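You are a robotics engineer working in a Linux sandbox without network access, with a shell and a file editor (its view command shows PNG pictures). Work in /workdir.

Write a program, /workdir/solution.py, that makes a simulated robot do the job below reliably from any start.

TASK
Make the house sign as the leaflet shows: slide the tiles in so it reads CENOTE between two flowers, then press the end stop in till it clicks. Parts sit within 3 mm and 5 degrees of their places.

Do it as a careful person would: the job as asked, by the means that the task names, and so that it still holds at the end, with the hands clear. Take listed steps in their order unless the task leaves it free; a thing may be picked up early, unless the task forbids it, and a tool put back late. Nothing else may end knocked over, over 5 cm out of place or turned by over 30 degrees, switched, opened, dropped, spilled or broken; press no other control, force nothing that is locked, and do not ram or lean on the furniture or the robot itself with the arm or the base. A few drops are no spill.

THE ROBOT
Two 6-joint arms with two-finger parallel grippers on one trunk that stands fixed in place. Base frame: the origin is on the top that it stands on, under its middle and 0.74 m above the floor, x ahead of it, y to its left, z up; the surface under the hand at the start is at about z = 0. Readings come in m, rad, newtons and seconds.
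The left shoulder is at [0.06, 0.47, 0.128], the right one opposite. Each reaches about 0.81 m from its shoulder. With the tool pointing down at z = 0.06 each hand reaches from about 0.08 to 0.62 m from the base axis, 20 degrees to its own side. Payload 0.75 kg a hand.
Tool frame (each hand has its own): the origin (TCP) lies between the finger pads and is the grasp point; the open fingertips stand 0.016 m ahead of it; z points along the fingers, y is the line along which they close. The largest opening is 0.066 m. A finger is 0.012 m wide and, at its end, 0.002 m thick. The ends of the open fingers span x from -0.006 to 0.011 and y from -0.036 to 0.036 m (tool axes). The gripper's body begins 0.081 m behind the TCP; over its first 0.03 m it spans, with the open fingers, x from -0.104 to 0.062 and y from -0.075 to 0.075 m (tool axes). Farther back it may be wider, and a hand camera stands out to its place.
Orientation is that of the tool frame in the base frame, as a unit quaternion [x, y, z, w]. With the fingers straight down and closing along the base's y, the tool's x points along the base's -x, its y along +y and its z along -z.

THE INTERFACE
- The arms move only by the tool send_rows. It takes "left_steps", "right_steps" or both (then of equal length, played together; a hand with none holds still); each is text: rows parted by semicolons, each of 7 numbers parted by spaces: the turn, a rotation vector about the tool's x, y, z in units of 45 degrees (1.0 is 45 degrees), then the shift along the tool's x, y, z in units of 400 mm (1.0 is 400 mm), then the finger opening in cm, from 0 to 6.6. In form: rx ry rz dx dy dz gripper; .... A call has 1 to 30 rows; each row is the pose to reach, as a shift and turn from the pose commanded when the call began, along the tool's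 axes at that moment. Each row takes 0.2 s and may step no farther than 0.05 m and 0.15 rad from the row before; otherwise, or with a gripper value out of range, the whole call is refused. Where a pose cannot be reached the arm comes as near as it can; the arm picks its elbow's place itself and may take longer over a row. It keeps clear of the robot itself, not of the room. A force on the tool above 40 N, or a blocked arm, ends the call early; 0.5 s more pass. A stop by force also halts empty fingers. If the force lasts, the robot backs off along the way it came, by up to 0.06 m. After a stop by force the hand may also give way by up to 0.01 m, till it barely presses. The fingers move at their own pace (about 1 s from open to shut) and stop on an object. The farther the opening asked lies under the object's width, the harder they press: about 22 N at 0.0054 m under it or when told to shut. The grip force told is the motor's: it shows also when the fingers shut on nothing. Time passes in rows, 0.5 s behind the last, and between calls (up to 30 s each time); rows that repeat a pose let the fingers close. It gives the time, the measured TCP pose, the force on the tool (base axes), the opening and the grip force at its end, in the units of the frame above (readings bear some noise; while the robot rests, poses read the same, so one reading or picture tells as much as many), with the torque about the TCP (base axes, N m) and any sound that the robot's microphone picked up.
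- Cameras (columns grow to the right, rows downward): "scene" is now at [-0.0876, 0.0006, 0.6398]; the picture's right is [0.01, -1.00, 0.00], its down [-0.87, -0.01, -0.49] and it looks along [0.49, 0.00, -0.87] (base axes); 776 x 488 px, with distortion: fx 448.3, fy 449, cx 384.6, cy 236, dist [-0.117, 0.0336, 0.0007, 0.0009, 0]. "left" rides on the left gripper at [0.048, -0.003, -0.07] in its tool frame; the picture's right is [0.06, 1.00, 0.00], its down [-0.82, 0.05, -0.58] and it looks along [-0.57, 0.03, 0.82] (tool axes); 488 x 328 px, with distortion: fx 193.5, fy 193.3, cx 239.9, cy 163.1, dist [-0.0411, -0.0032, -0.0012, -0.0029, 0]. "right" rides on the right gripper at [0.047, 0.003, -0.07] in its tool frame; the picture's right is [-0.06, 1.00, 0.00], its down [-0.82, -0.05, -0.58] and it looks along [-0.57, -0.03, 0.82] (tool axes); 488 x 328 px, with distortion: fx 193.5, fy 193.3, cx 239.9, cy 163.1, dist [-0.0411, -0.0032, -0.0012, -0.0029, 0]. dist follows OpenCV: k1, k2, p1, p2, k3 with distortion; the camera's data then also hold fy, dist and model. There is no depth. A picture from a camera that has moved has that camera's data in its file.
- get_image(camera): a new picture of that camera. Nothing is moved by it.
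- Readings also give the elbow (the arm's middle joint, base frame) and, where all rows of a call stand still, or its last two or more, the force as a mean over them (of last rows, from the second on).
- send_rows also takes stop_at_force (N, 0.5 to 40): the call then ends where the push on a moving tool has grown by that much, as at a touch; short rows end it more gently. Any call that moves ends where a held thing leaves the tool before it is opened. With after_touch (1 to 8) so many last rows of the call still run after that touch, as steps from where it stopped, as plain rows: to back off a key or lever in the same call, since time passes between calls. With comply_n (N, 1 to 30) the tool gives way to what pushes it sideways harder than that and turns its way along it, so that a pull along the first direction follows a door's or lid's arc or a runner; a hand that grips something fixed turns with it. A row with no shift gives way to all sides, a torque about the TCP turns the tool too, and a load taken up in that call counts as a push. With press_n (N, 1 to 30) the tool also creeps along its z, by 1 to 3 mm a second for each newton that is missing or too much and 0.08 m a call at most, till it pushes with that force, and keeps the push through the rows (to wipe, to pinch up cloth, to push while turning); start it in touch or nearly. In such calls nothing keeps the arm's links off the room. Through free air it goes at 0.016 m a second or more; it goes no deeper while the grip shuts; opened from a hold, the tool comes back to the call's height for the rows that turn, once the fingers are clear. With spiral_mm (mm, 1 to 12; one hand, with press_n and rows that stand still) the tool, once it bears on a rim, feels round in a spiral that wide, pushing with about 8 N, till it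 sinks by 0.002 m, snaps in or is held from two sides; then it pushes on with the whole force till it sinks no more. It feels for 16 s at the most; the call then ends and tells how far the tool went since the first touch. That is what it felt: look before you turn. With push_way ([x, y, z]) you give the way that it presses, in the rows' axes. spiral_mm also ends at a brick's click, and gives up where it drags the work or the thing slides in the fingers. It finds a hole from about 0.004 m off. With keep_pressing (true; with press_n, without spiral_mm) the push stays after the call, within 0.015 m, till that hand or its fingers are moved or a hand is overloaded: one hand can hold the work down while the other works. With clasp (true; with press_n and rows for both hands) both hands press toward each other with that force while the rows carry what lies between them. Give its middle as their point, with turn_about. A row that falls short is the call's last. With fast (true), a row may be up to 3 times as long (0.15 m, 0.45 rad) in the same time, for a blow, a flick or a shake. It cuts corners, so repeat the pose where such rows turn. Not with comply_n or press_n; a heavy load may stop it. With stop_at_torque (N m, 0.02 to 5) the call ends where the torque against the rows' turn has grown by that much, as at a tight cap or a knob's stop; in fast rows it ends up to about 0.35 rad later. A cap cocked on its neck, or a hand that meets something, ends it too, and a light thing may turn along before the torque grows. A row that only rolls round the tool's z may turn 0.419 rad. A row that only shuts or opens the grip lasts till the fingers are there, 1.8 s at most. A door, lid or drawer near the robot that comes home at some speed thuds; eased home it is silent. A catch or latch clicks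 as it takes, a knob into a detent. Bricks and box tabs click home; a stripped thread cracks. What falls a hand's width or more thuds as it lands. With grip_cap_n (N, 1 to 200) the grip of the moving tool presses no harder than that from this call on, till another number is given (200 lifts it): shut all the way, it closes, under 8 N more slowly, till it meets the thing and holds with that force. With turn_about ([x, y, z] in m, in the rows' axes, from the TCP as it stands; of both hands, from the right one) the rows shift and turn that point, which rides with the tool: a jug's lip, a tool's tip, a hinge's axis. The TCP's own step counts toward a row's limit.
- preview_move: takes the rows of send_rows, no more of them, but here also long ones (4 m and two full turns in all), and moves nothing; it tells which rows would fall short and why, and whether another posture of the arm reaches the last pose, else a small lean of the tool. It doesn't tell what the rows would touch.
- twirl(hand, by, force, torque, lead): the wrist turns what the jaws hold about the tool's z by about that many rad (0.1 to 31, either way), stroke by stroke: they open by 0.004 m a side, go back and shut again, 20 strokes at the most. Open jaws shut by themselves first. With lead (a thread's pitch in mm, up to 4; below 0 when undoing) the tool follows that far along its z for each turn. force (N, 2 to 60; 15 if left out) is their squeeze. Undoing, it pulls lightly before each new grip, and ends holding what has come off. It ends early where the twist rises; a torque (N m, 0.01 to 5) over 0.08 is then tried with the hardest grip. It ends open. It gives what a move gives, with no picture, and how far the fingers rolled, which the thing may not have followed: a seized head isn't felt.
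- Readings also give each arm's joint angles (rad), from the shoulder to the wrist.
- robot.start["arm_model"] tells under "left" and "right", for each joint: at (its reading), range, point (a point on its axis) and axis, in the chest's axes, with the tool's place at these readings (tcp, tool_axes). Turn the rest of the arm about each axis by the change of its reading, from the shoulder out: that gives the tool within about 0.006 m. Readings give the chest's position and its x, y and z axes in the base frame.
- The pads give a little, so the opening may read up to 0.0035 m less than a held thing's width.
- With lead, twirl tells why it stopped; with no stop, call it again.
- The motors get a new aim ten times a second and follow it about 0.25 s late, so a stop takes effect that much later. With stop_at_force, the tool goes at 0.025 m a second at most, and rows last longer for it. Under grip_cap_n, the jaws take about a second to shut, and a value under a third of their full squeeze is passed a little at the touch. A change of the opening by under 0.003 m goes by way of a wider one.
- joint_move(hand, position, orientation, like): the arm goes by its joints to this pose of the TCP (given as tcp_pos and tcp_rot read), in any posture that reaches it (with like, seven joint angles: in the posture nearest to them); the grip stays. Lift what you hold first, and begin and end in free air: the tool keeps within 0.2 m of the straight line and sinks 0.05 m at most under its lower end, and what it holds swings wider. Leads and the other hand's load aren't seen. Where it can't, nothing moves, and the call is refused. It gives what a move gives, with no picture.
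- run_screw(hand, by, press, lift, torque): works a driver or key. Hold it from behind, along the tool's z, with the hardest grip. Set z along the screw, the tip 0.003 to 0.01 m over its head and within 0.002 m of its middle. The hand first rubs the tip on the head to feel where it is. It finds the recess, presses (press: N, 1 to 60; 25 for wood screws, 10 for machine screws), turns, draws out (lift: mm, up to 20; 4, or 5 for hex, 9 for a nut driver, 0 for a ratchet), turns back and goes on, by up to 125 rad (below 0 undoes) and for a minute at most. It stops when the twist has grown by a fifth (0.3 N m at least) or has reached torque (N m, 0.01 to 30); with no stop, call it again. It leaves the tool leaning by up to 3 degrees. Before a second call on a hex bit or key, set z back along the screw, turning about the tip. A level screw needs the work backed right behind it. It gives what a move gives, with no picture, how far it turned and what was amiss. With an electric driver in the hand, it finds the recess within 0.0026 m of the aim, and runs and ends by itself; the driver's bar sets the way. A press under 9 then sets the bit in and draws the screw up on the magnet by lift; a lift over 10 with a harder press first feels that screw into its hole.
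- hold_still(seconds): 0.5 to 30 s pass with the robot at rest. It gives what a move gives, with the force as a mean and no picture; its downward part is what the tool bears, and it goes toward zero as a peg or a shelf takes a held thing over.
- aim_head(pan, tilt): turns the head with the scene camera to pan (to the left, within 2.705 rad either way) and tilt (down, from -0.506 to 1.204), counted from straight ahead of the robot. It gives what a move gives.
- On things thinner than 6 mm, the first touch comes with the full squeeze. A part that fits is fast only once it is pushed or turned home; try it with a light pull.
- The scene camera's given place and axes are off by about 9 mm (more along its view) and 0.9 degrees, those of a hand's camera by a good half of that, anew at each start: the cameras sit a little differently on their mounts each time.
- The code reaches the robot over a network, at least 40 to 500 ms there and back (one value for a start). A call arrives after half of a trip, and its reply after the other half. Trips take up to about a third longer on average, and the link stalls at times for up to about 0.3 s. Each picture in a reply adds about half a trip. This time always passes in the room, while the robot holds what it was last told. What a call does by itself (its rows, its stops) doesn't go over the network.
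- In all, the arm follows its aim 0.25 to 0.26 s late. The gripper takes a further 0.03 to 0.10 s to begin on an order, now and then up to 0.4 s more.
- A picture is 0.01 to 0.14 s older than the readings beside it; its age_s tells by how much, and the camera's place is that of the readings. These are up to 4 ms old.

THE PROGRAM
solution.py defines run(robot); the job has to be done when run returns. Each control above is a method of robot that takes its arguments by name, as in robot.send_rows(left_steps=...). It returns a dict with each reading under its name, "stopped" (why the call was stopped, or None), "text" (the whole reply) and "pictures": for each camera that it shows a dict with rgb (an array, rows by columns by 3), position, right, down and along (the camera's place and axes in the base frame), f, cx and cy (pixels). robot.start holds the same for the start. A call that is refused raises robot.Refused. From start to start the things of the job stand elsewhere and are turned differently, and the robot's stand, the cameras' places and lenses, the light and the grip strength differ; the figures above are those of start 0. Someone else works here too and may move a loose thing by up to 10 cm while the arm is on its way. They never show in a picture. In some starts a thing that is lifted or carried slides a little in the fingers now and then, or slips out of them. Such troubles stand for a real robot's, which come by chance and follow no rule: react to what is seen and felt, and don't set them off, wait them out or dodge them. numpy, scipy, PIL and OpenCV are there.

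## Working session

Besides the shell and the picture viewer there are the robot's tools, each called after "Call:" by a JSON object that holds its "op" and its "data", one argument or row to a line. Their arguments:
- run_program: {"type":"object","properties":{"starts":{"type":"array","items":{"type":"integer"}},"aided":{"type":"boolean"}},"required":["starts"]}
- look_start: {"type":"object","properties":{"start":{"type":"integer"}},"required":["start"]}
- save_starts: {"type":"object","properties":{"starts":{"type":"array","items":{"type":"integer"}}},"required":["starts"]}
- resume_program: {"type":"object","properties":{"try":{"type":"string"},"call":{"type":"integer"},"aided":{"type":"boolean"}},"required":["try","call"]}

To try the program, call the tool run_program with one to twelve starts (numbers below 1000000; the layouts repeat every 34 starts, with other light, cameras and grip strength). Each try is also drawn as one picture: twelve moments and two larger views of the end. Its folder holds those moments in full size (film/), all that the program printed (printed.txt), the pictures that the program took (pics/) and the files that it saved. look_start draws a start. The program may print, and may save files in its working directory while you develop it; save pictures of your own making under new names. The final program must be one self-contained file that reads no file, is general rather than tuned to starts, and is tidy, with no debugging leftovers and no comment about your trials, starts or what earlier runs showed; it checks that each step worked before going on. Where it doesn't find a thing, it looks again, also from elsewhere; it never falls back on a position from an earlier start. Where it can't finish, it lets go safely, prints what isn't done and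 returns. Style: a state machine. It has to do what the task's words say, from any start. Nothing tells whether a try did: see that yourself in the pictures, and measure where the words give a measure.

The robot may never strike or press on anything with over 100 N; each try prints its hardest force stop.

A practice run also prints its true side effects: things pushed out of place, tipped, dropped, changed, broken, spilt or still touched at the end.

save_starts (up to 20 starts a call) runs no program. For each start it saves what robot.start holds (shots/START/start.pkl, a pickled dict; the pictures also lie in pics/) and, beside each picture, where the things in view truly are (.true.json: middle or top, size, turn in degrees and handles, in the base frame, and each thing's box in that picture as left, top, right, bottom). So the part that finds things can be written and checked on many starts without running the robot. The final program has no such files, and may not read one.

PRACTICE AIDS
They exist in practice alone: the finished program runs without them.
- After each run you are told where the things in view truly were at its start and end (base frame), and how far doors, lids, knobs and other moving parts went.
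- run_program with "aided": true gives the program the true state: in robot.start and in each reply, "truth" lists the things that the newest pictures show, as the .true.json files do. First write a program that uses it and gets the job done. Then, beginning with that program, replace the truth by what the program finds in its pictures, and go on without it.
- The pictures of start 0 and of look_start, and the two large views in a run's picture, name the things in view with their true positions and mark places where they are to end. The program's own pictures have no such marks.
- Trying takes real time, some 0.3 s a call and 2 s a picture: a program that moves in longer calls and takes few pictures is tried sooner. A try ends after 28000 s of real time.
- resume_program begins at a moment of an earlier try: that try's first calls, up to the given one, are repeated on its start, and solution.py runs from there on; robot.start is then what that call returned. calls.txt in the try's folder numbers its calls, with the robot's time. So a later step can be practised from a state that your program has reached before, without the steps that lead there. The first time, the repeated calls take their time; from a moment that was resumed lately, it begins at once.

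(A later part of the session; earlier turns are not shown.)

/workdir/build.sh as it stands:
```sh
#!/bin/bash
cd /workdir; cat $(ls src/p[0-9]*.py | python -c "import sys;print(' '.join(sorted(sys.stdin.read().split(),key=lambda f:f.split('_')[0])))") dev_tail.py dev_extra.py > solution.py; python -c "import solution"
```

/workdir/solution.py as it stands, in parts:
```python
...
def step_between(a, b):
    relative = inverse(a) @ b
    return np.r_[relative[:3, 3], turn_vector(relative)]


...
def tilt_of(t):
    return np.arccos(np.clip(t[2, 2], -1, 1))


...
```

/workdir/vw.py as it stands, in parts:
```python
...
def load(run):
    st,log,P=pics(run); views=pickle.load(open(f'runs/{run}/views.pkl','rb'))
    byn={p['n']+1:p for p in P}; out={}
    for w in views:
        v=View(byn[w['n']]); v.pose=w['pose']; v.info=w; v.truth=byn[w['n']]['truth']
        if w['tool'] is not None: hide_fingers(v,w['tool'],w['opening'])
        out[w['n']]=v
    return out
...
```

```bash
cd /workdir && cp solution.py final_v3.py && cp -r src src_bak_027 && ./build.sh && df -h . | tail -1 && python3 -c "print([(1021*k,1021*k%34) for k in range(47,59)])"
```

```text
/dev/vda        252G  7.4G   74G  10% /
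[(47987, 13), (49008, 14), (50029, 15), (51050, 16), (52071, 17), (53092, 18), (54113, 19), (55134, 20), (56155, 21), (57176, 22), (58197, 23), (59218, 24)]
```

Call:
{"op": "run_program", "data": {
  "starts": [47987,49008,50029,51050,52071,53092,54113,55134,56155,57176,58197,59218]
}}

```text
start 47987: the program ran to its end; ended at 668 s after 381 calls; force stops 0; side effects: none; picture: runs/028_start47987/film.png
truly, at the start (base frame, m): iron sign frame middle [0.201, -0.057, 0.01], turned -77.0 degrees; flower tile middle [0.461, -0.179, 0.016], turned -87.0 degrees; letter tile middle [0.453, 0.058, 0.016], turned -90.0 degrees; letter tile middle [0.458, -0.325, 0.016], turned 92.0 degrees; letter tile middle [0.456, 0.22, 0.016], turned -87.0 degrees; letter tile middle [0.455, -0.085, 0.016], turned -79.0 degrees; letter tile middle [0.387, 0.129, 0.011], turned 85.0 degrees; letter tile middle [0.455, -0.01, 0.016], turned -90.0 degrees; flower tile middle [0.455, -0.25, 0.016], turned -90.0 degrees; end stop middle [0.3, -0.38, 0.017], turned -90.0 degrees; leaflet middle [0.649, -0.105, 0.133], turned -92.0 degrees
truly, at the end (base frame, m): iron sign frame middle [0.201, -0.057, 0.01], turned -77.0 degrees; flower tile middle [0.144, 0.134, 0.014], turned -77.0 degrees; letter tile middle [0.155, 0.087, 0.014], turned -77.0 degrees; letter tile middle [0.166, 0.04, 0.014], turned -77.0 degrees; letter tile middle [0.177, -0.007, 0.014], turned -77.0 degrees; letter tile middle [0.188, -0.054, 0.014], turned -77.0 degrees; letter tile middle [0.198, -0.1, 0.014], turned -77.0 degrees; letter tile middle [0.209, -0.147, 0.014], turned -77.0 degrees; flower tile middle [0.22, -0.194, 0.014], turned -77.0 degrees; end stop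 middle [0.226, -0.227, 0.015], turned -78.0 degrees
Done: the sign reads CENOTE between two flowers and the end stop has clicked home.

start 49008: the program ran to its end; ended at 809 s after 355 calls; force stops 0; side effects: none; picture: runs/028_start49008/film.png
truly, at the start (base frame, m): iron sign frame middle [0.209, -0.109, 0.01], turned 112.0 degrees; flower tile middle [0.455, -0.17, 0.016], turned -90.0 degrees; letter tile middle [0.455, 0.07, 0.016], turned -90.0 degrees; letter tile middle [0.458, -0.329, 0.016], turned 88.0 degrees; letter tile middle [0.455, 0.23, 0.016], turned -90.0 degrees; letter tile middle [0.455, -0.09, 0.016], turned -90.0 degrees; letter tile middle [0.454, 0.147, 0.016], turned 98.0 degrees; letter tile middle [0.456, -0.025, 0.016], turned -89.0 degrees; flower tile middle [0.454, -0.251, 0.016], turned -97.0 degrees; end stop middle [0.37, -0.447, 0.013], turned 60.0 degrees; leaflet middle [0.618, 0.004, 0.133], turned -90.0 degrees
truly, at the end (base frame, m): iron sign frame middle [0.202, -0.114, 0.01], turned 116.0 degrees; flower tile middle [0.153, 0.016, 0.014], turned 116.0 degrees; letter tile middle [0.279, -0.243, 0.014], turned 116.0 degrees; letter tile middle [0.258, -0.2, 0.014], turned 116.0 degrees; letter tile middle [0.237, -0.157, 0.014], turned 116.0 degrees; letter tile middle [0.216, -0.114, 0.014], turned 116.0 degrees; letter tile middle [0.195, -0.071, 0.014], turned 116.0 degrees; letter tile middle [0.174, -0.027, 0.014], turned 116.0 degrees; flower tile middle [0.3, -0.286, 0.014], turned 116.0 degrees; end stop middle [0.139, 0.046, 0.015], turned 116.0 degrees
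lay_tile: stopped in row 27 (left hand): the held thing left the tool; the commanded pose is now the measured one
Done: the sign reads CENOTE between two flowers and the end stop has clicked home.

start 50029: the program ran to its end; ended at 674 s after 322 calls; force stops 0; side effects: none; picture: runs/028_start50029/film.png
truly, at the start (base frame, m): iron sign frame middle [0.235, -0.177, 0.01], turned 100.0 degrees; flower tile middle [0.405, -0.27, 0.016], turned -90.0 degrees; letter tile middle [0.409, -0.034, 0.016], turned -89.0 degrees; letter tile middle [0.408, -0.424, 0.016], turned 87.0 degrees; letter tile middle [0.276, 0.176, 0.004], turned -71.0 degrees; letter tile middle [0.412, -0.185, 0.016], turned -88.0 degrees; letter tile middle [0.41, 0.072, 0.016], turned 89.0 degrees; letter tile middle [0.405, -0.11, 0.016], turned -90.0 degrees; flower tile middle [0.404, -0.336, 0.016], turned -87.0 degrees; end stop middle [0.341, -0.49, 0.013], turned 105.0 degrees; leaflet middle [0.628, -0.106, 0.133], turned -87.0 degrees
truly, at the end (base frame, m): iron sign frame middle [0.235, -0.177, 0.01], turned 100.0 degrees; flower tile middle [0.224, -0.039, 0.014], turned 100.0 degrees; letter tile middle [0.272, -0.323, 0.014], turned 100.0 degrees; letter tile middle [0.264, -0.275, 0.014], turned 100.0 degrees; letter tile middle [0.257, -0.228, 0.014], turned 100.0 degrees; letter tile middle [0.249, -0.18, 0.014], turned 100.0 degrees; letter tile middle [0.24, -0.133, 0.014], turned 100.0 degrees; letter tile middle [0.232, -0.086, 0.014], turned 100.0 degrees; flower tile middle [0.28, -0.37, 0.014], turned 100.0 degrees; end stop middle [0.219, -0.006, 0.015], turned 100.0 degrees
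Done: the sign reads CENOTE between two flowers and the end stop has clicked home.

start 51050: the program ran to its end; ended at 669 s after 387 calls; force stops 0; side effects: none; picture: runs/028_start51050/film.png
truly, at the start (base frame, m): iron sign frame middle [0.158, -0.099, 0.01], turned -88.0 degrees; flower tile middle [0.404, -0.225, 0.016], turned -87.0 degrees; letter tile middle [0.403, 0.022, 0.016], turned -93.0 degrees; letter tile middle [0.403, -0.383, 0.016], turned 93.0 degrees; letter tile middle [0.31, 0.257, 0.004], turned -61.0 degrees; letter tile middle [0.406, -0.137, 0.016], turned -92.0 degrees; letter tile middle [0.402, 0.132, 0.016], turned 92.0 degrees; letter tile middle [0.409, -0.07, 0.016], turned -93.0 degrees; flower tile middle [0.406, -0.305, 0.016], turned -89.0 degrees; end stop middle [0.296, -0.334, 0.013], turned 40.0 degrees; leaflet middle [0.593, -0.175, 0.133], turned -88.0 degrees
truly, at the end (base frame, m): iron sign frame middle [0.158, -0.099, 0.01], turned -88.0 degrees; flower tile middle [0.139, 0.099, 0.014], turned -88.0 degrees; letter tile middle [0.141, 0.051, 0.014], turned -88.0 degrees; letter tile middle [0.149, -0.189, 0.014], turned -88.0 degrees; letter tile middle [0.144, -0.045, 0.014], turned -88.0 degrees; letter tile middle [0.146, -0.093, 0.014], turned -88.0 degrees; letter tile middle [0.147, -0.141, 0.014], turned -88.0 degrees; letter tile middle [0.143, 0.003, 0.014], turned -88.0 degrees; flower tile middle [0.15, -0.237, 0.014], turned -88.0 degrees; end stop middle [0.151, -0.271, 0.015], turned 92.0 degrees
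lay_tile: stopped in row 10 (right hand): the held thing left the tool; the commanded pose is now the measured one
Done: the sign reads CENOTE between two flowers and the end stop has clicked home.

start 52071: the program ran to its end; ended at 1213 s after 476 calls; force stops 4, the hardest at 46 N; side effects: none; picture: runs/028_start52071/film.png
truly, at the start (base frame, m): iron sign frame middle [0.168, -0.013, 0.01], turned -101.0 degrees; flower tile middle [0.358, -0.131, 0.016], turned -86.0 degrees; letter tile middle [0.353, 0.119, 0.016], turned -89.0 degrees; letter tile middle [0.355, -0.28, 0.016], turned 90.0 degrees; letter tile middle [0.251, 0.327, 0.004], turned -105.0 degrees; letter tile middle [0.357, -0.057, 0.016], turned -95.0 degrees; letter tile middle [0.356, 0.206, 0.016], turned 93.0 degrees; letter tile middle [0.351, 0.039, 0.016], turned -85.0 degrees; flower tile middle [0.358, -0.208, 0.016], turned -89.0 degrees; end stop middle [0.324, -0.359, 0.007], turned -108.0 degrees; leaflet middle [0.554, 0.107, 0.133], turned -92.0 degrees
truly, at the end (base frame, m): iron sign frame middle [0.168, -0.015, 0.01], turned -101.0 degrees; flower tile middle [0.358, -0.131, 0.016], turned -86.0 degrees; letter tile middle [0.139, -0.097, 0.014], turned -101.0 degrees; letter tile middle [0.129, -0.151, 0.014], turned -101.0 degrees; letter tile middle [0.227, 0.217, 0.017], turned -101.0 degrees; letter tile middle [0.357, -0.057, 0.016], turned -95.0 degrees; letter tile middle [0.356, 0.206, 0.016], turned 93.0 degrees; letter tile middle [0.351, 0.039, 0.016], turned -85.0 degrees; flower tile middle [0.148, -0.049, 0.014], turned -101.0 degrees; end stop middle [0.324, -0.359, 0.007], turned -108.0 degrees
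pass_tile: stopped in row 10 (left hand): the held thing left the tool; the commanded pose is now the measured one
fetch_tile: 'N' does not get to its place
fetch_tile: 'N' does not get to its place
fetch_tile: 'N' does not get to its place
fetch_tile: 'N' does not get to its place
fetch_tile: 'N' does not get to its place
fetch_tile: 'N' does not get to its place
fetch_tile: 'N' does not get to its place
fetch_tile: 'N' does not get to its place
Not done: the tiles NOTE* and the end stop are not in the frame.

start 53092: the program ran to its end; ended at 756 s after 413 calls; force stops 0; side effects: none; picture: runs/028_start53092/film.png
truly, at the start (base frame, m): iron sign frame middle [0.17, -0.061, 0.01], turned 100.0 degrees; flower tile middle [0.394, -0.178, 0.012], turned -86.0 degrees; letter tile middle [0.457, 0.072, 0.016], turned -88.0 degrees; letter tile middle [0.4, -0.324, 0.013], turned 93.0 degrees; letter tile middle [0.347, 0.276, 0.004], turned -106.0 degrees; letter tile middle [0.453, -0.077, 0.016], turned -86.0 degrees; letter tile middle [0.448, 0.143, 0.016], turned 89.0 degrees; letter tile middle [0.447, 0.0, 0.016], turned -88.0 degrees; flower tile middle [0.367, -0.245, 0.004], turned -92.0 degrees; end stop middle [0.3, -0.38, 0.017], turned -90.0 degrees; leaflet middle [0.645, -0.097, 0.133], turned -96.0 degrees
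truly, at the end (base frame, m): iron sign frame middle [0.17, -0.061, 0.01], turned 100.0 degrees; flower tile middle [0.158, 0.077, 0.014], turned 100.0 degrees; letter tile middle [0.209, -0.207, 0.014], turned 100.0 degrees; letter tile middle [0.167, 0.029, 0.014], turned 100.0 degrees; letter tile middle [0.192, -0.112, 0.014], turned 100.0 degrees; letter tile middle [0.183, -0.065, 0.014], turned 100.0 degrees; letter tile middle [0.175, -0.018, 0.014], turned 100.0 degrees; letter tile middle [0.2, -0.16, 0.014], turned 100.0 degrees; flower tile middle [0.217, -0.254, 0.014], turned 100.0 degrees; end stop middle [0.152, 0.109, 0.015], turned 100.0 degrees
Done: the sign reads CENOTE between two flowers and the end stop has clicked home.

start 54113: the program ran to its end; ended at 795 s after 407 calls; force stops 0; side effects: none; picture: runs/028_start54113/film.png
truly, at the start (base frame, m): iron sign frame middle [0.183, -0.05, 0.01], turned 98.0 degrees; flower tile middle [0.448, -0.168, 0.016], turned -93.0 degrees; letter tile middle [0.451, 0.077, 0.016], turned -90.0 degrees; letter tile middle [0.452, -0.331, 0.016], turned 91.0 degrees; letter tile middle [0.4, 0.223, 0.013], turned -97.0 degrees; letter tile middle [0.455, -0.09, 0.016], turned -90.0 degrees; letter tile middle [0.461, 0.142, 0.016], turned 89.0 degrees; letter tile middle [0.433, -0.002, 0.015], turned -87.0 degrees; flower tile middle [0.415, -0.253, 0.015], turned -89.0 degrees; end stop middle [0.3, -0.38, 0.017], turned -90.0 degrees; leaflet middle [0.666, -0.087, 0.133], turned -95.0 degrees
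truly, at the end (base frame, m): iron sign frame middle [0.183, -0.05, 0.01], turned 98.0 degrees; flower tile middle [0.223, -0.244, 0.014], turned 98.0 degrees; letter tile middle [0.217, -0.197, 0.014], turned 98.0 degrees; letter tile middle [0.21, -0.149, 0.014], turned 98.0 degrees; letter tile middle [0.203, -0.101, 0.014], turned 98.0 degrees; letter tile middle [0.197, -0.054, 0.014], turned 98.0 degrees; letter tile middle [0.19, -0.006, 0.014], turned 98.0 degrees; letter tile middle [0.183, 0.041, 0.014], turned 98.0 degrees; flower tile middle [0.176, 0.089, 0.014], turned 98.0 degrees; end stop middle [0.171, 0.121, 0.015], turned 98.0 degrees
Done: the sign reads CENOTE between two flowers and the end stop has clicked home.

start 55134: the program ran to its end; ended at 745 s after 386 calls; force stops 0; side effects: none; picture: runs/028_start55134/film.png
truly, at the start (base frame, m): iron sign frame middle [0.217, 0.004, 0.01], turned -68.0 degrees; flower tile middle [0.432, -0.162, 0.015], turned -89.0 degrees; letter tile middle [0.455, 0.07, 0.016], turned -90.0 degrees; letter tile middle [0.455, -0.33, 0.016], turned 90.0 degrees; letter tile middle [0.404, 0.304, 0.004], turned -55.0 degrees; letter tile middle [0.455, -0.09, 0.016], turned -90.0 degrees; letter tile middle [0.459, 0.173, 0.016], turned 93.0 degrees; letter tile middle [0.45, -0.019, 0.016], turned -93.0 degrees; flower tile middle [0.452, -0.245, 0.016], turned -94.0 degrees; end stop middle [0.323, -0.312, 0.013], turned -95.0 degrees; leaflet middle [0.624, -0.119, 0.133], turned -91.0 degrees
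truly, at the end (base frame, m): iron sign frame middle [0.217, 0.004, 0.01], turned -68.0 degrees; flower tile middle [0.257, -0.128, 0.014], turned -68.0 degrees; letter tile middle [0.15, 0.139, 0.014], turned -68.0 degrees; letter tile middle [0.167, 0.094, 0.014], turned -68.0 degrees; letter tile middle [0.185, 0.05, 0.014], turned -68.0 degrees; letter tile middle [0.203, 0.005, 0.014], turned -68.0 degrees; letter tile middle [0.221, -0.039, 0.014], turned -68.0 degrees; letter tile middle [0.239, -0.084, 0.014], turned -68.0 degrees; flower tile middle [0.132, 0.183, 0.014], turned -68.0 degrees; end stop middle [0.269, -0.159, 0.015], turned -68.0 degrees
Done: the sign reads CENOTE between two flowers and the end stop has clicked home.

start 56155: the program ran to its end; ended at 760 s after 426 calls; force stops 0; side effects: none; picture: runs/028_start56155/film.png
truly, at the start (base frame, m): iron sign frame middle [0.213, 0.1, 0.01], turned -78.0 degrees; flower tile middle [0.41, -0.073, 0.016], turned -92.0 degrees; letter tile middle [0.411, 0.166, 0.016], turned -88.0 degrees; letter tile middle [0.429, -0.217, 0.015], turned 92.0 degrees; letter tile middle [0.321, 0.405, 0.004], turned -67.0 degrees; letter tile middle [0.411, 0.014, 0.016], turned -92.0 degrees; letter tile middle [0.427, 0.267, 0.015], turned 91.0 degrees; letter tile middle [0.41, 0.095, 0.016], turned -86.0 degrees; flower tile middle [0.413, -0.151, 0.016], turned -90.0 degrees; end stop middle [0.25, -0.28, 0.017], turned -90.0 degrees; leaflet middle [0.595, 0.128, 0.133], turned -88.0 degrees
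truly, at the end (base frame, m): iron sign frame middle [0.213, 0.1, 0.01], turned -78.0 degrees; flower tile middle [0.231, -0.037, 0.014], turned -78.0 degrees; letter tile middle [0.169, 0.245, 0.014], turned -78.0 degrees; letter tile middle [0.18, 0.198, 0.014], turned -78.0 degrees; letter tile middle [0.19, 0.151, 0.014], turned -78.0 degrees; letter tile middle [0.2, 0.104, 0.014], turned -78.0 degrees; letter tile middle [0.211, 0.057, 0.014], turned -78.0 degrees; letter tile middle [0.22, 0.01, 0.014], turned -78.0 degrees; flower tile middle [0.159, 0.291, 0.014], turned -78.0 degrees; end stop middle [0.238, -0.069, 0.015], turned -78.0 degrees
lay_tile: stopped in row 12 (right hand): the held thing left the tool; the commanded pose is now the measured one
Done: the sign reads CENOTE between two flowers and the end stop has clicked home.

start 57176: the program ran to its end; ended at 779 s after 397 calls; force stops 0; side effects: none; picture: runs/028_start57176/film.png
truly, at the start (base frame, m): iron sign frame middle [0.187, -0.08, 0.01], turned -103.0 degrees; flower tile middle [0.397, -0.163, 0.012], turned -84.0 degrees; letter tile middle [0.454, 0.06, 0.016], turned -95.0 degrees; letter tile middle [0.516, -0.328, 0.012], turned 76.0 degrees; letter tile middle [0.341, 0.292, 0.004], turned -123.0 degrees; letter tile middle [0.455, -0.09, 0.016], turned -90.0 degrees; letter tile middle [0.477, 0.17, 0.015], turned 93.0 degrees; letter tile middle [0.457, -0.021, 0.016], turned -87.0 degrees; flower tile middle [0.459, -0.233, 0.016], turned -92.0 degrees; end stop middle [0.349, -0.412, 0.007], turned -55.0 degrees; leaflet middle [0.659, 0.083, 0.133], turned -88.0 degrees
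truly, at the end (base frame, m): iron sign frame middle [0.187, -0.079, 0.01], turned -103.0 degrees; flower tile middle [0.145, -0.211, 0.014], turned -103.0 degrees; letter tile middle [0.208, 0.07, 0.014], turned -103.0 degrees; letter tile middle [0.198, 0.023, 0.014], turned -103.0 degrees; letter tile middle [0.187, -0.024, 0.014], turned -103.0 degrees; letter tile middle [0.177, -0.071, 0.014], turned -103.0 degrees; letter tile middle [0.166, -0.118, 0.014], turned -103.0 degrees; letter tile middle [0.155, -0.164, 0.014], turned -103.0 degrees; flower tile middle [0.219, 0.116, 0.014], turned -103.0 degrees; end stop middle [0.137, -0.243, 0.015], turned 77.0 degrees
lay_tile: stopped in row 13 (right hand): the held thing left the tool; the commanded pose is now the measured one
Done: the sign reads CENOTE between two flowers and the end stop has clicked home.

start 58197: the program ran to its end; ended at 761 s after 391 calls; force stops 0; side effects: none; picture: runs/028_start58197/film.png
truly, at the start (base frame, m): iron sign frame middle [0.149, -0.034, 0.01], turned -96.0 degrees; flower tile middle [0.309, -0.228, 0.016], turned -94.0 degrees; letter tile middle [0.306, 0.008, 0.016], turned -96.0 degrees; letter tile middle [0.309, -0.412, 0.016], turned 82.0 degrees; letter tile middle [0.209, 0.263, 0.004], turned -74.0 degrees; letter tile middle [0.305, -0.147, 0.016], turned -86.0 degrees; letter tile middle [0.303, 0.146, 0.016], turned 84.0 degrees; letter tile middle [0.313, -0.071, 0.016], turned -91.0 degrees; flower tile middle [0.309, -0.297, 0.016], turned -87.0 degrees; end stop middle [0.194, -0.332, 0.013], turned 30.0 degrees; leaflet middle [0.493, -0.05, 0.133], turned -88.0 degrees
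truly, at the end (base frame, m): iron sign frame middle [0.149, -0.033, 0.01], turned -96.0 degrees; flower tile middle [0.122, -0.169, 0.014], turned -96.0 degrees; letter tile middle [0.152, 0.117, 0.014], turned -96.0 degrees; letter tile middle [0.147, 0.069, 0.014], turned -96.0 degrees; letter tile middle [0.142, 0.022, 0.014], turned -96.0 degrees; letter tile middle [0.137, -0.026, 0.014], turned -96.0 degrees; letter tile middle [0.132, -0.074, 0.014], turned -96.0 degrees; letter tile middle [0.127, -0.122, 0.014], turned -96.0 degrees; flower tile middle [0.157, 0.165, 0.014], turned -96.0 degrees; end stop middle [0.119, -0.202, 0.015], turned 84.0 degrees
lay_tile: stopped in row 12 (right hand): the held thing left the tool; the commanded pose is now the measured one
Done: the sign reads CENOTE between two flowers and the end stop has clicked home.

start 59218: the program ran to its end; ended at 820 s after 410 calls; force stops 0; side effects: none; picture: runs/028_start59218/film.png
truly, at the start (base frame, m): iron sign frame middle [0.177, -0.009, 0.01], turned 94.0 degrees; flower tile middle [0.361, -0.177, 0.016], turned -89.0 degrees; letter tile middle [0.351, 0.07, 0.016], turned -83.0 degrees; letter tile middle [0.356, -0.316, 0.016], turned 88.0 degrees; letter tile middle [0.361, 0.237, 0.016], turned -92.0 degrees; letter tile middle [0.353, -0.096, 0.016], turned -90.0 degrees; letter tile middle [0.355, 0.141, 0.016], turned 93.0 degrees; letter tile middle [0.36, -0.011, 0.016], turned -86.0 degrees; flower tile middle [0.355, -0.25, 0.016], turned -90.0 degrees; end stop middle [0.253, -0.356, 0.015], turned 100.0 degrees; leaflet middle [0.574, -0.014, 0.133], turned -90.0 degrees
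truly, at the end (base frame, m): iron sign frame middle [0.177, -0.009, 0.01], turned 94.0 degrees; flower tile middle [0.181, 0.129, 0.014], turned 94.0 degrees; letter tile middle [0.2, -0.158, 0.014], turned 94.0 degrees; letter tile middle [0.184, 0.081, 0.014], turned 94.0 degrees; letter tile middle [0.193, -0.063, 0.014], turned 94.0 degrees; letter tile middle [0.191, -0.015, 0.014], turned 94.0 degrees; letter tile middle [0.187, 0.033, 0.014], turned 94.0 degrees; letter tile middle [0.196, -0.11, 0.014], turned 94.0 degrees; flower tile middle [0.203, -0.206, 0.014], turned 94.0 degrees; end stop middle [0.178, 0.162, 0.015], turned -86.0 degrees
Done: the sign reads CENOTE between two flowers and the end stop has clicked home.
```

```bash
cd /workdir && grep -n "TROUBLE" runs/028_start52071/notes.txt | head -3 | cut -c1-150; awk '/== fetch_tile 3/{f=1} f' runs/028_start52071/notes.txt | grep -v "in line\|stops so far: ., the hardest at .. N'\]$" | cut -c1-190 | head -130
```

```text
174:[146] TROUBLE stopped in row 10 (left hand): the held thing left the tool; the commanded pose is now the measured one
503:[368] TROUBLE 'N' does not get to its place
535:[385] TROUBLE 'N' does not get to its place
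[135] == fetch_tile 3 right 305.20
[135] plan N 3.43 left [0. 0. 0.] True
[139] spot N 1.00 1.00 [-2.27  1.02 -3.51 -0.95  0.35  0.36]
[140] stage 25 [ 0.03 -0.06 -0.39] -2.80
[141] stage 16 [0.19 0.01 0.31] -2.40
[142] stage 9 [0.41 0.07 0.31] -2.10
[143] stage 4 [ 0.49 -0.1   0.67] -2.90
[144] stage 0 [ 0.44  0.09 -0.59] -0.30
[144] grasp miss [ 0.44  0.09 -0.09] -0.30
[145] gripped 47.10 29.70
[145] == pass_tile 3 left 330.20
[146] TEXT stopped in row 10 (left hand): the held thing left the tool; the commanded pose is now the measured one ['stopped in row 10 (left hand): the held thing left the tool; the commande
[146] TROUBLE stopped in row 10 (left hand): the held thing left the tool; the commanded pose is now the measured one
[146] == recover 3 left 333.20
[149] == survey 3 left 337.20
[151] survey 3 [ 123.6  -178.99   10.49   -0.     -0.   -100.28] 
T [355.89 207.53  17.73  -0.24  -1.17  92.93] 
E [352.16  38.82  16.2    0.74  -0.12 -84.78] 
O [355.99 -57.1   20.38   0.17  -0.07 -94.95] 
* [ 358.57 -131.23   18.27    0.79   -0.37  -85.26] 
end stop [ 321.64 -362.57    6.99   80.16   61.39  -80.65]
[151] == choose 3 left 341.00
[151] == search 3 left 341.00
[169] == choose 3 left 407.30
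[169] == fetch_tile 3 left 407.30
[169] plan N 4.90 left [0. 0. 0.] True
[171] spot N 0.94 1.00 [-2.07 -0.88  0.88 -0.96  0.34  0.07]
[172] stage 25 [0.23 0.35 0.23] -2.00
[173] stage 16 [-0.59 -0.13 -0.13] 0.30
[174] stage 9 [0.52 0.07 0.29] 0.50
[175] stage 4 [-0.42  0.24 -0.89] 1.80
[176] TEXT stopped in row 5 (left hand): the force on the tool passed its limit at 44 N (the readings are from after the stop); the commanded pose is now the measured one ['stops so far: 1, 
[178] == free_tile 3 left 427.00
[184] dragged [0.17 0.98] [  7.39  21.98 -10.51] 5.70
[186] == fetch_tile 3 left 444.40
[186] plan N 4.83 left [0. 0. 0.] True
[188] spot N 0.99 1.00 [ 19.97  -2.41 -14.7    0.81  -0.74  -0.3 ]
[188] == fetch_tile 3 left 447.80
[188] plan N 4.86 left [0. 0. 0.] True
[190] spot N 0.93 1.00 [ 0.07 -0.33  1.28 -0.92 -0.15  0.23]
[191] stage 25 [0.27 0.55 0.5 ] -2.40
[192] stage 16 [0.26 0.45 0.05] -0.30
[193] stage 9 [ 0.62 -0.02 -0.35] -0.90
[194] stage 4 [ 1.48  0.81 -1.52] 10.20
[195] TEXT stopped in row 5 (left hand): the force on the tool passed its limit at 44 N (the readings are from after the stop); the commanded pose is now the measured one ['stops so far: 2, 
[197] == free_tile 3 left 466.00
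[203] dragged [0.17 0.98] [  7.03  21.35 -11.47] 5.10
[205] == fetch_tile 3 left 483.00
[205] plan N 5.02 left [0. 0. 0.] True
[207] spot N 0.99 1.00 [ 19.28  -0.99 -14.57   0.8   -0.83  -0.46]
[207] == fetch_tile 3 left 486.60
[207] plan N 5.44 left [0. 0. 0.] True
[209] spot N 0.93 1.00 [-0.04 -0.11  1.55 -1.21  0.2   0.27]
[210] stage 25 [0.32 0.74 0.57] -1.80
[211] stage 16 [1.09 0.22 0.08] -1.00
[212] stage 9 [0.92 0.41 0.35] -0.50
[213] stage 4 [-0.73  0.69 -0.94] 4.30
[214] stage 0 [-1.    0.38 -5.22] 19.20
[215] stage 0 [-1.13  0.31 -5.17] 23.30
[217] == free_tile 3 left 507.00
[223] dragged [0.18 0.98] [  6.84  21.13 -11.18] 4.60
[225] == fetch_tile 3 left 523.70
[225] plan N 5.04 left [0. 0. 0.] True
[227] spot N 0.99 1.00 [ 18.64  -1.35 -14.96   1.25  -0.73  -0.35]
[227] == fetch_tile 3 left 527.40
[227] plan N 5.73 left [0. 0. 0.] True
[229] spot N 0.93 1.00 [-0.13 -0.51  1.61 -1.08  0.67  0.28]
[230] stage 25 [0.72 0.74 0.08] 0.00
[231] stage 16 [0.15 0.88 0.41] -1.90
[232] stage 9 [-0.1   0.23 -0.03] -0.90
[233] stage 4 [-1.45 -0.02 -0.86] 2.30
[234] stage 0 [-1.79  0.06 -5.15] 20.60
[235] stage 0 [-1.84 -0.16 -5.12] 16.30
[237] == free_tile 3 left 547.60
[243] dragged [0.18 0.98] [  6.89  21.3  -11.34] 5.70
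[245] == fetch_tile 3 left 564.40
[245] plan N 5.83 left [0. 0. 0.] True
[247] spot N 0.98 1.00 [ 18.69  -0.98 -14.78   0.93  -1.13  -0.3 ]
[247] == fetch_tile 3 left 568.00
[247] plan N 5.53 left [ 0. -8.  0.] True
[249] spot N 0.92 1.00 [0.28 0.09 0.54 0.51 3.85 0.17]
[250] stage 25 [1.1  0.47 0.56] -1.40
[251] stage 16 [-0.1   0.64  0.36] 1.10
[252] stage 9 [0.12 0.3  0.15] -0.10
[253] stage 4 [ 0.65  0.95 -0.36] -2.20
[254] stage 0 [-0.16  0.02 -4.66] 15.10
[255] stage 0 [-0.25  0.07 -4.61] 18.00
[257] == free_tile 3 left 588.40
[263] dragged [0.18 0.98] [  5.35  22.01 -12.55] 5.70
[265] == fetch_tile 3 left 605.20
[265] plan N 5.44 left [0. 0. 0.] True
[267] spot N 0.95 1.00 [ 18.64  -1.33 -12.19  -1.3   -4.23  -0.07]
[267] == fetch_tile 3 left 608.80
[267] plan N 6.59 left [ 0. -8.  0.] True
[269] spot N 0.93 1.00 [ 0.49  0.38 -0.04  0.9   3.53  0.23]
[270] stage 25 [0.42 0.61 0.14] -1.20
[271] stage 16 [1.75 0.31 0.39] -2.20
[272] stage 9 [0.75 0.36 0.67] -1.60
[273] stage 4 [-0.28  0.14 -0.32] 0.20
[274] stage 0 [-0.49  0.07 -4.58] 19.30
[275] stage 0 [-0.53  0.09 -4.57] 19.70
[277] == free_tile 3 left 629.70
[283] dragged [0.18 0.98] [  5.37  21.21 -11.97] 6.50
[285] == fetch_tile 3 left 646.20
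[285] plan N 5.85 left [0. 0. 0.] True
[287] spot N 0.95 1.00 [ 17.96  -1.07 -12.42  -0.69  -3.62  -0.2 ]
[287] == fetch_tile 3 left 649.80
[287] plan N 5.67 left [ 0. -8.  0.] True
[289] spot N 0.92 1.00 [ 0.38 -0.5   0.21  0.75  4.09 -0.08]
[290] stage 25 [0.76 1.25 0.81] -2.40
[291] stage 16 [-0.    0.06  0.8 ] -3.30
[292] stage 9 [-0.88  0.29  0.87] -1.40
[293] stage 4 [ 0.18 -0.18 -0.16] 0.50
[294] stage 0 [ 0.03 -0.19 -4.24] 16.30
[294] grasp miss [ 0.03 -0.19 -3.74] 16.30
[295] grasp miss [-0.14 -0.19 -3.63] 19.70
[296] grasp miss [-0.16 -0.28 -3.71] 19.60
[299] == free_tile 3 left 674.50
[305] dragged [0.19 0.98] [  5.35  20.94 -12.17] 6.10
[307] == fetch_tile 3 left 691.20
[307] plan N 5.34 left [0. 0. 0.] True
[309] spot N 0.95 1.00 [ 17.83  -0.36 -11.88  -0.99  -4.29   0.01]
[309] == fetch_tile 3 left 694.70
[309] plan N 6.13 left [0. 0. 0.] True
[311] spot N 0.93 1.00 [-0.59 -0.48  0.57 -0.48  0.79  0.19]
[312] stage 25 [0.19 0.43 0.05] -0.80
[313] stage 16 [-0.22 -0.04 -0.11] 0.20
[314] stage 9 [0.54 0.01 0.14] 0.30
[315] stage 4 [-0.71  0.18 -1.7 ] 2.50
[316] TEXT stopped in row 5 (left hand): the force on the tool passed its limit at 41 N (the readings are from after the stop); the commanded pose is now the measured one ['stops so far: 3, 
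```

View /workdir/runs/028_start52071/film.png

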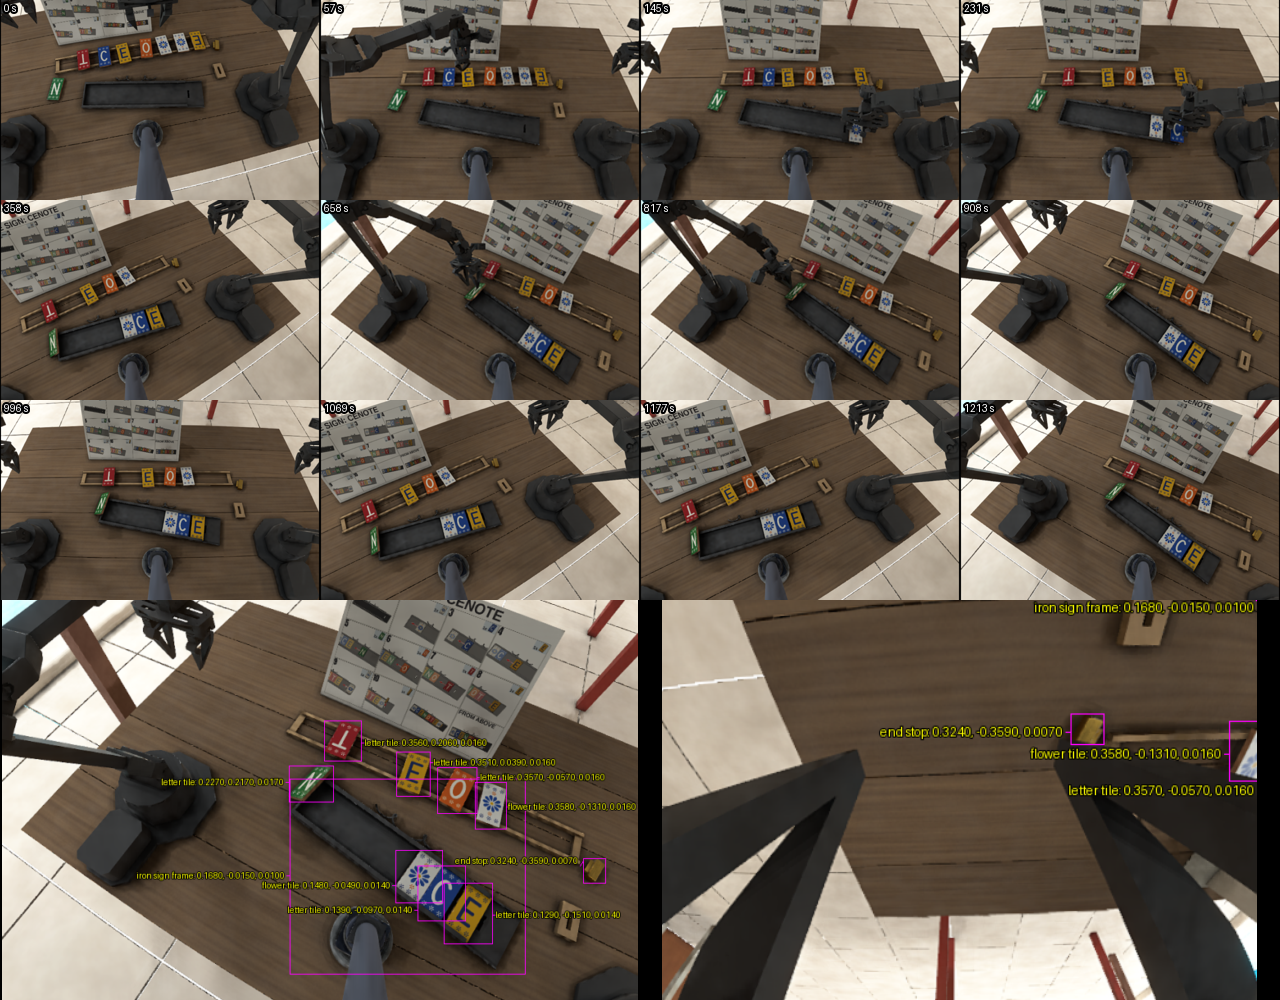

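```bash
cd /workdir && cat mont.py | head -30; ls runs/028_start52071/pics | sed -n 60,110p | tr '\n' ' '; python3 - <<'E'
import pickle,numpy as np
np.set_printoptions(precision=3,suppress=True,linewidth=200)
V=pickle.load(open('runs/028_start52071/views.pkl','rb'))
import sys; sys.path.insert(0,'.')
import solution as s
for v in V:
    if 165<v['n']<215: print(v['n'],v['side'],v['kind'],None if v['part'] is None else (s.step_between(v['frame'],v['part'])/s.U6, s.tilt_of(v['part'])/s.DEG, v['part'][:3,:].round(3).tolist()))
E
grep -n "CLOSED_END\|LIP_TOP\b" src/p4_frame.py | head; sed -n 1,40p src/p3_tiles.py | cut -c1-160
```

```text
import sys, cv2, numpy as np
run=sys.argv[1]; names=sys.argv[2].split(','); cols=int(sys.argv[3]) if len(sys.argv)>3 else 3
ims=[]
for n in names:
    im=cv2.imread(f'runs/{run}/pics/{n}.png'); im=cv2.resize(im,(488,328))
    cv2.putText(im,n,(4,16),cv2.FONT_HERSHEY_SIMPLEX,0.55,(0,255,255),2); ims.append(im)
while len(ims)%cols: ims.append(np.zeros_like(ims[0]))
cv2.imwrite('v/m.png',np.vstack([np.hstack(ims[i:i+cols]) for i in range(0,len(ims),cols)]))
120_right.png 123_right.json 123_right.png 130_right.json 130_right.png 137_right.json 137_right.png 140_right.json 140_right.png 150_right.json 150_right.png 152_right.json 152_right.png 158_right.json 158_right.png 165_right.json 165_right.png 170_left.json 170_left.png 183_scene.json 183_scene.png 185_scene.json 185_scene.png 187_scene.json 187_scene.png 189_left.json 189_left.png 192_right.json 192_right.png 196_left.json 196_left.png 199_right.json 199_right.png 203_left.json 203_left.png 205_left.json 205_left.png 223_left.json 223_left.png 226_left.json 226_left.png 244_left.json 244_left.png 246_left.json 246_left.png 265_left.json 265_left.png 267_left.json 267_left.png 287_left.json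 287_left.png 166 right N (array([-520.39,   32.28,   -1.91,    0.  ,    0.  ,   -4.32]), np.float64(0.0), [[-0.252, 0.968, 0.0, 0.248], [-0.968, -0.252, -0.0, 0.327], [-0.0, 0.0, 1.0, 0.009]])
169 left N (array([-520.39,   32.28,   -1.91,    0.  ,    0.  ,   -4.32]), np.float64(0.0), [[-0.252, 0.968, 0.0, 0.248], [-0.968, -0.252, -0.0, 0.327], [-0.0, 0.0, 1.0, 0.009]])
171 left N (array([-414.51,   22.62,   10.03,   -0.29,  -34.52,    0.08]), np.float64(34.52420866680462), [[-0.144, 0.984, 0.105, 0.22], [-0.811, -0.179, 0.557, 0.225], [0.567, -0.005, 0.824, 0.021]])
188 left N (array([-439.66,   25.09,    9.59,   -1.23,  -34.18,   -0.14]), np.float64(34.20157183431112), [[-0.144, 0.982, 0.121, 0.227], [-0.815, -0.187, 0.549, 0.249], [0.562, -0.02, 0.827, 0.02]])
190 left N (array([-414.9 ,   22.45,    8.7 ,   -0.36,  -34.92,   -0.18]), np.float64(34.920923836635914), [[-0.147, 0.983, 0.109, 0.22], [-0.807, -0.183, 0.562, 0.225], [0.572, -0.005, 0.82, 0.019]])
207 left N (array([-437.84,   25.23,    9.8 ,   -1.32,  -35.06,   -0.23]), np.float64(35.087824342841664), [[-0.143, 0.982, 0.125, 0.227], [-0.806, -0.189, 0.561, 0.247], [0.574, -0.02, 0.818, 0.02]])
209 left N (array([-413.7 ,   23.96,    8.97,   -0.41,  -35.9 ,   -0.42]), np.float64(35.90399816583696), [[-0.149, 0.982, 0.113, 0.221], [-0.796, -0.187, 0.575, 0.224], [0.586, -0.004, 0.81, 0.019]])
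9:LIP_END, LIP_TOP, LIP_THICKNESS, LIP_Y, RAIL_Y = -9.8 * MM, 10.5 * MM, 1 * MM, 42.9 * MM, 52.2 * MM
11:CLOSED_END = -397.4 * MM
22:    return (CLOSED_END - margin < x) & (x < MOUTH_END + margin) & (abs(y) < WALL_Y + margin)
29:        lip, wall = (LIP_TOP, WALL_TOP) if side * eye[1] < RAIL_Y else (-PLATE, -PLATE)
31:            [(CLOSED_END, side * RAIL_Y, lip), (LIP_END, side * RAIL_Y, lip)],
33:        inner = LIP_TOP - LIP_THICKNESS * (side * eye[1] < LIP_Y)
34:        edges.append(((CLOSED_END + 0.015, side * LIP_Y, inner), (LIP_END, side * LIP_Y, inner), "lip"))
35:    mouth, closed = 0 if eye[0] < MOUTH_END else -PLATE, LIP_TOP if eye[0] > CLOSED_END else -PLATE
37:                    ((CLOSED_END, -0.05, closed), (CLOSED_END, 0.05, closed), "end")]
54:        for x in np.arange(CLOSED_END, LIP_END - 0.01, (LIP_END - CLOSED_END) / 8):

# ---------------------------------------------------------------- tiles
# A tile's pose is that of its painted face: x to the reader's right, y to the letter's top.

TILE_WIDTH, TILE_LENGTH, TILE_THICKNESS = 48 * MM, 95 * MM, 8 * MM
RACK_FACE = 20 * MM
SIGN = "*CENOTE*"
SAME_UPSIDE_DOWN = "*NO"
WHITE, INK_BLUE, WOOD = (235, 235, 230), (35, 60, 150), (85, 68, 55)
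GROUND_AND_INK = {"*": ((220, 220, 220), INK_BLUE), "C": ((40, 75, 175), WHITE), "E": ((215, 165, 20), (30, 40, 100)),
                  "N": ((40, 112, 65), WHITE), "O": ((218, 92, 25), WHITE), "T": ((162, 30, 42), WHITE)}
FACE_CELL = 0.25


def oval(first, last):
    angles = np.linspace(first, last, 41) * DEG
    return list(zip(11.9 * np.cos(angles), 22.85 * np.sin(angles)))


STROKES = {"C": [oval(44.3, 315.7)], "O": [oval(0, 360)],
           "E": [[(11.7, 22), (-9.5, 22), (-9.5, -22), (11.7, -22)], [(-9.5, 0), (7.7, 0)]],
           "N": [[(-11.1, -22.9), (-11.1, 22.9), (11.1, -22.9), (11.1, 22.9)]],
           "T": [[(-13.5, 21.8), (13.5, 21.8)], [(0, 21.8), (0, -23)]]}


@functools.cache
def tile_face(kind):
    """How much ink lies on each cell of the face (rows along y)."""
    x, y = np.meshgrid(np.arange(-24, 24.01, FACE_CELL), np.arange(-47.5, 47.51, FACE_CELL))

    def inside(distance):
        return np.clip(0.5 - distance / FACE_CELL, 0, 1)

    def rosette(x, y, petals, root, widest, tip, half):
        angle, radius = wrapped(np.arctan2(y, x), 2 * np.pi / petals), np.hypot(x, y)
        u, v = radius * np.cos(angle), np.abs(radius * np.sin(angle))
        return inside(np.maximum((v * (widest - root) - half * (u - root)) / np.hypot(half, widest - root),
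                                 (v * (tip - widest) + half * (u - tip)) / np.hypot(half, tip - widest)))

    small = (6, 0, 4.2, 4.85, 1.0)
```

```bash
cd /workdir && python3 - <<'E'
import pickle,numpy as np,sys
np.set_printoptions(precision=1,suppress=True,linewidth=200)
sys.path.insert(0,'.')
import solution as s
V=pickle.load(open('runs/028_start49008/views.pkl','rb'))
last=None
for v in V:
    if v['frame'] is None: continue
    p=s.step_between(np.eye(4),v['frame'])/s.U6
    if last is None or abs(p[5]-last[5])>0.8 or np.linalg.norm(p[:2]-last[:2])>4: print(v['n'],v['side'],v['kind'],p)
    last=p
E
grep -n "TROUBLE\|^\[[0-9]*\] ==" runs/028_start49008/notes.txt | cut -c1-100 | tr '\n' ';' | sed 's/[0-9]*:\[/[/g; s/== //g'
```

```text
42 right * [151.34  54.08  10.25   0.     0.   112.03]
161 left N [152.4   57.85   9.36   0.     0.   111.98]
230 left T [154.16  56.43   8.64   0.     0.   112.16]
251 right E [134.36  46.29  10.27   0.     0.   115.68]
[0] prepare 0 None None;[19] calibrate 0 None 33.40;[38] survey 0 None 94.80;[40] choose 0 None 101.60;[40] fetch_tile 0 None 101.60;[48] lay_tile 0 right 130.10;[62] slide_tile 0 right 157.20;[68] push_tile 0 right 172.60;[69] choose 1 right 172.60;[69] fetch_tile 1 right 172.60;[84] lay_tile 1 left 209.80;[97] slide_tile 1 left 235.60;[102] push_tile 1 left 249.10;[103] choose 2 left 249.10;[103] fetch_tile 2 left 249.10;[112] lay_tile 2 right 271.10;[124] slide_tile 2 right 292.40;[133] push_tile 2 right 313.10;[134] choose 3 right 313.10;[134] fetch_tile 3 right 313.10;[144] lay_tile 3 left 339.90;[155] slide_tile 3 left 361.30;[160] push_tile 3 left 374.80;[161] choose 4 left 374.80;[161] fetch_tile 4 left 374.80;[175] lay_tile 4 right 407.20;[188] slide_tile 4 right 430.90;[202] push_tile 4 right 460.30;[203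] choose 5 right 460.30;[203] fetch_tile 5 right 460.30;[213] lay_tile 5 left 486.60;[224] slide_tile 5 left 505.30;[229] push_tile 5 left 518.80;[230] choose 6 left 518.80;[230] fetch_tile 6 left 518.80;[242] lay_tile 6 left 543.00;[243] TROUBLE stopped in row 27 (left hand): the held thing left the tool; the commanded pose is;[243] recover 6 left 549.50;[247] survey 6 left 554.80;[249] choose 6 left 559.10;[249] fetch_tile 6 left 559.10;[258] lay_tile 6 right 593.70;[269] slide_tile 6 right 612.20;[279] push_tile 6 right 634.50;[280] choose 7 right 634.50;[280] fetch_tile 7 right 634.50;[289] lay_tile 7 right 656.00;[300] slide_tile 7 right 676.70;[308] push_tile 7 right 695.70;[319] survey 8 right 714.60;[321] choose 8 right 721.10;[321] inspect_stop 8 right 721.10;[323] fetch_stop 8 right 743.80;[333] insert_stop 8 right 765.20;[343] check_stop 8 right 785.00;[346] press_stop 8 right 788.30;[350] check_stop 8 right 798.50;[354] restore_frame 8 right 802.80;[354] finish 8 right 802.80;[355] report 8 right 809.00;
```

```bash
cd /workdir && awk '/^\[230\] == choose/{f=1} /^\[270\]/{f=0} f' runs/028_start49008/notes.txt | grep -v "in line" | cut -c1-170; python3 - <<'E'
import pickle,numpy as np,sys,cv2
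np.set_printoptions(precision=1,suppress=True,linewidth=200)
sys.path.insert(0,'.')
import solution as s
start,log=pickle.load(open('runs/028_start49008/log.pkl','rb'))
ims=[]
for i in range(36,260):
    n,k,r=log[i]
    if n=='get_image' and (i>226 or i<41):
        im=list(r['pictures'].values())[0]['rgb'][...,::-1].copy(); im=cv2.resize(im,(488,328)); cv2.putText(im,str(i),(4,16),0,0.6,(0,255,255),2); ims.append(im)
while len(ims)%3: ims.append(ims[0]*0)
cv2.imwrite('v/m.png',np.vstack([np.hstack(ims[i:i+3]) for i in range(0,len(ims),3)]))
E
```

```text
[230] == choose 6 left 518.80
[230] == fetch_tile 6 left 518.80
[230] plan E 4.18 left [  37.42   -0.   -176.07] False
[232] spot E 1.00 1.00 [ 0.02 -1.77  2.01 -0.25 -0.59 -0.31]
[233] stage 25 [-0.66 -0.26  2.4 ] -0.20
[234] stage 16 [ 1.69  0.48 -0.57] 0.60
[235] stage 9 [ 1.38 -0.69  0.48] -3.40
[236] stage 4 [0.34 0.33 0.11] -3.10
[237] stage 0 [ 2.45 -0.13 -2.41] -1.60
[237] grasp miss [ 2.45 -0.13 -1.91] -1.60
[238] grasp miss [ 2.05  0.34 -1.99] -2.20
[239] grasp miss [-1.42  0.16  3.64] -0.10
[242] gripped 47.20 29.60
[242] == lay_tile 6 left 543.00
[243] TEXT stopped in row 27 (left hand): the held thing left the tool; the commanded pose is now the measured one ['stopped in row 27 (left hand): the held thing left th
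[243] TROUBLE stopped in row 27 (left hand): the held thing left the tool; the commanded pose is now the measured one
[243] == recover 6 left 549.50
[247] == survey 6 left 554.80
[249] survey 6 [134.36  46.29  10.27   0.     0.   115.68] 
* [ 451.98 -170.42   18.71   -0.38   -0.15  -89.79] 
E [242.05  65.56  12.31   0.59   0.41  60.27] 
end stop [ 363.8  -446.61   19.      0.05    0.13 -120.92]
[249] == choose 6 left 559.10
[249] == fetch_tile 6 left 559.10
[249] plan E 0.41 right [  -0.   -0. -180.] False
[251] spot E 0.99 1.00 [ 1.56 -1.05 -6.84 -0.89  0.01 -0.25]
[252] stage 25 [-0.15 -1.25  1.47] -4.50
[253] stage 16 [-0.93 -1.38  5.76] -2.10
[254] stage 9 [-0.68 -0.34  2.78] -0.40
[255] stage 4 [0.02 0.25 0.09] -2.00
[256] stage 0 [-0.56  0.77 -1.49] 5.40
[256] grasp miss [-0.56  0.77 -0.99] 5.40
[258] gripped 47.40 29.80
[258] == lay_tile 6 right 593.70
[260] held 0.92 [-0.17 -0.12  0.67  0.34  0.91  0.02]
[260] landmark 0.99 [-0.    0.09 -1.98  0.    0.    0.38]
[260] frame {'rim': (13, 1.0), 'end': (0, 0.0), 'slot': (10, 0.1), 'lip': (19, 0.79)} [ 0.    0.23 -0.21 -0.01 -0.01 -0.03]
[262] held 0.92 [ 0.    0.01  0.06  0.1   0.02 -0.04]
[262] refined [ 0.11 -0.03 -0.07  0.    0.   -0.01]
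[263] above [-0.16 -0.1   8.23 -0.15 -0.04  0.37]
[266] down [ 0.6  -0.34  0.03 -0.06 -0.18  0.14] 2.30
[269] held 0.94 [-1.08 -0.01 -0.64  0.4   1.11  0.03]
[269] laid [ 0.49 -0.29 -0.26  0.15  0.62  0.27] tip [43.92 -0.79  0.66]
[269] == slide_tile 6 right 612.20
```

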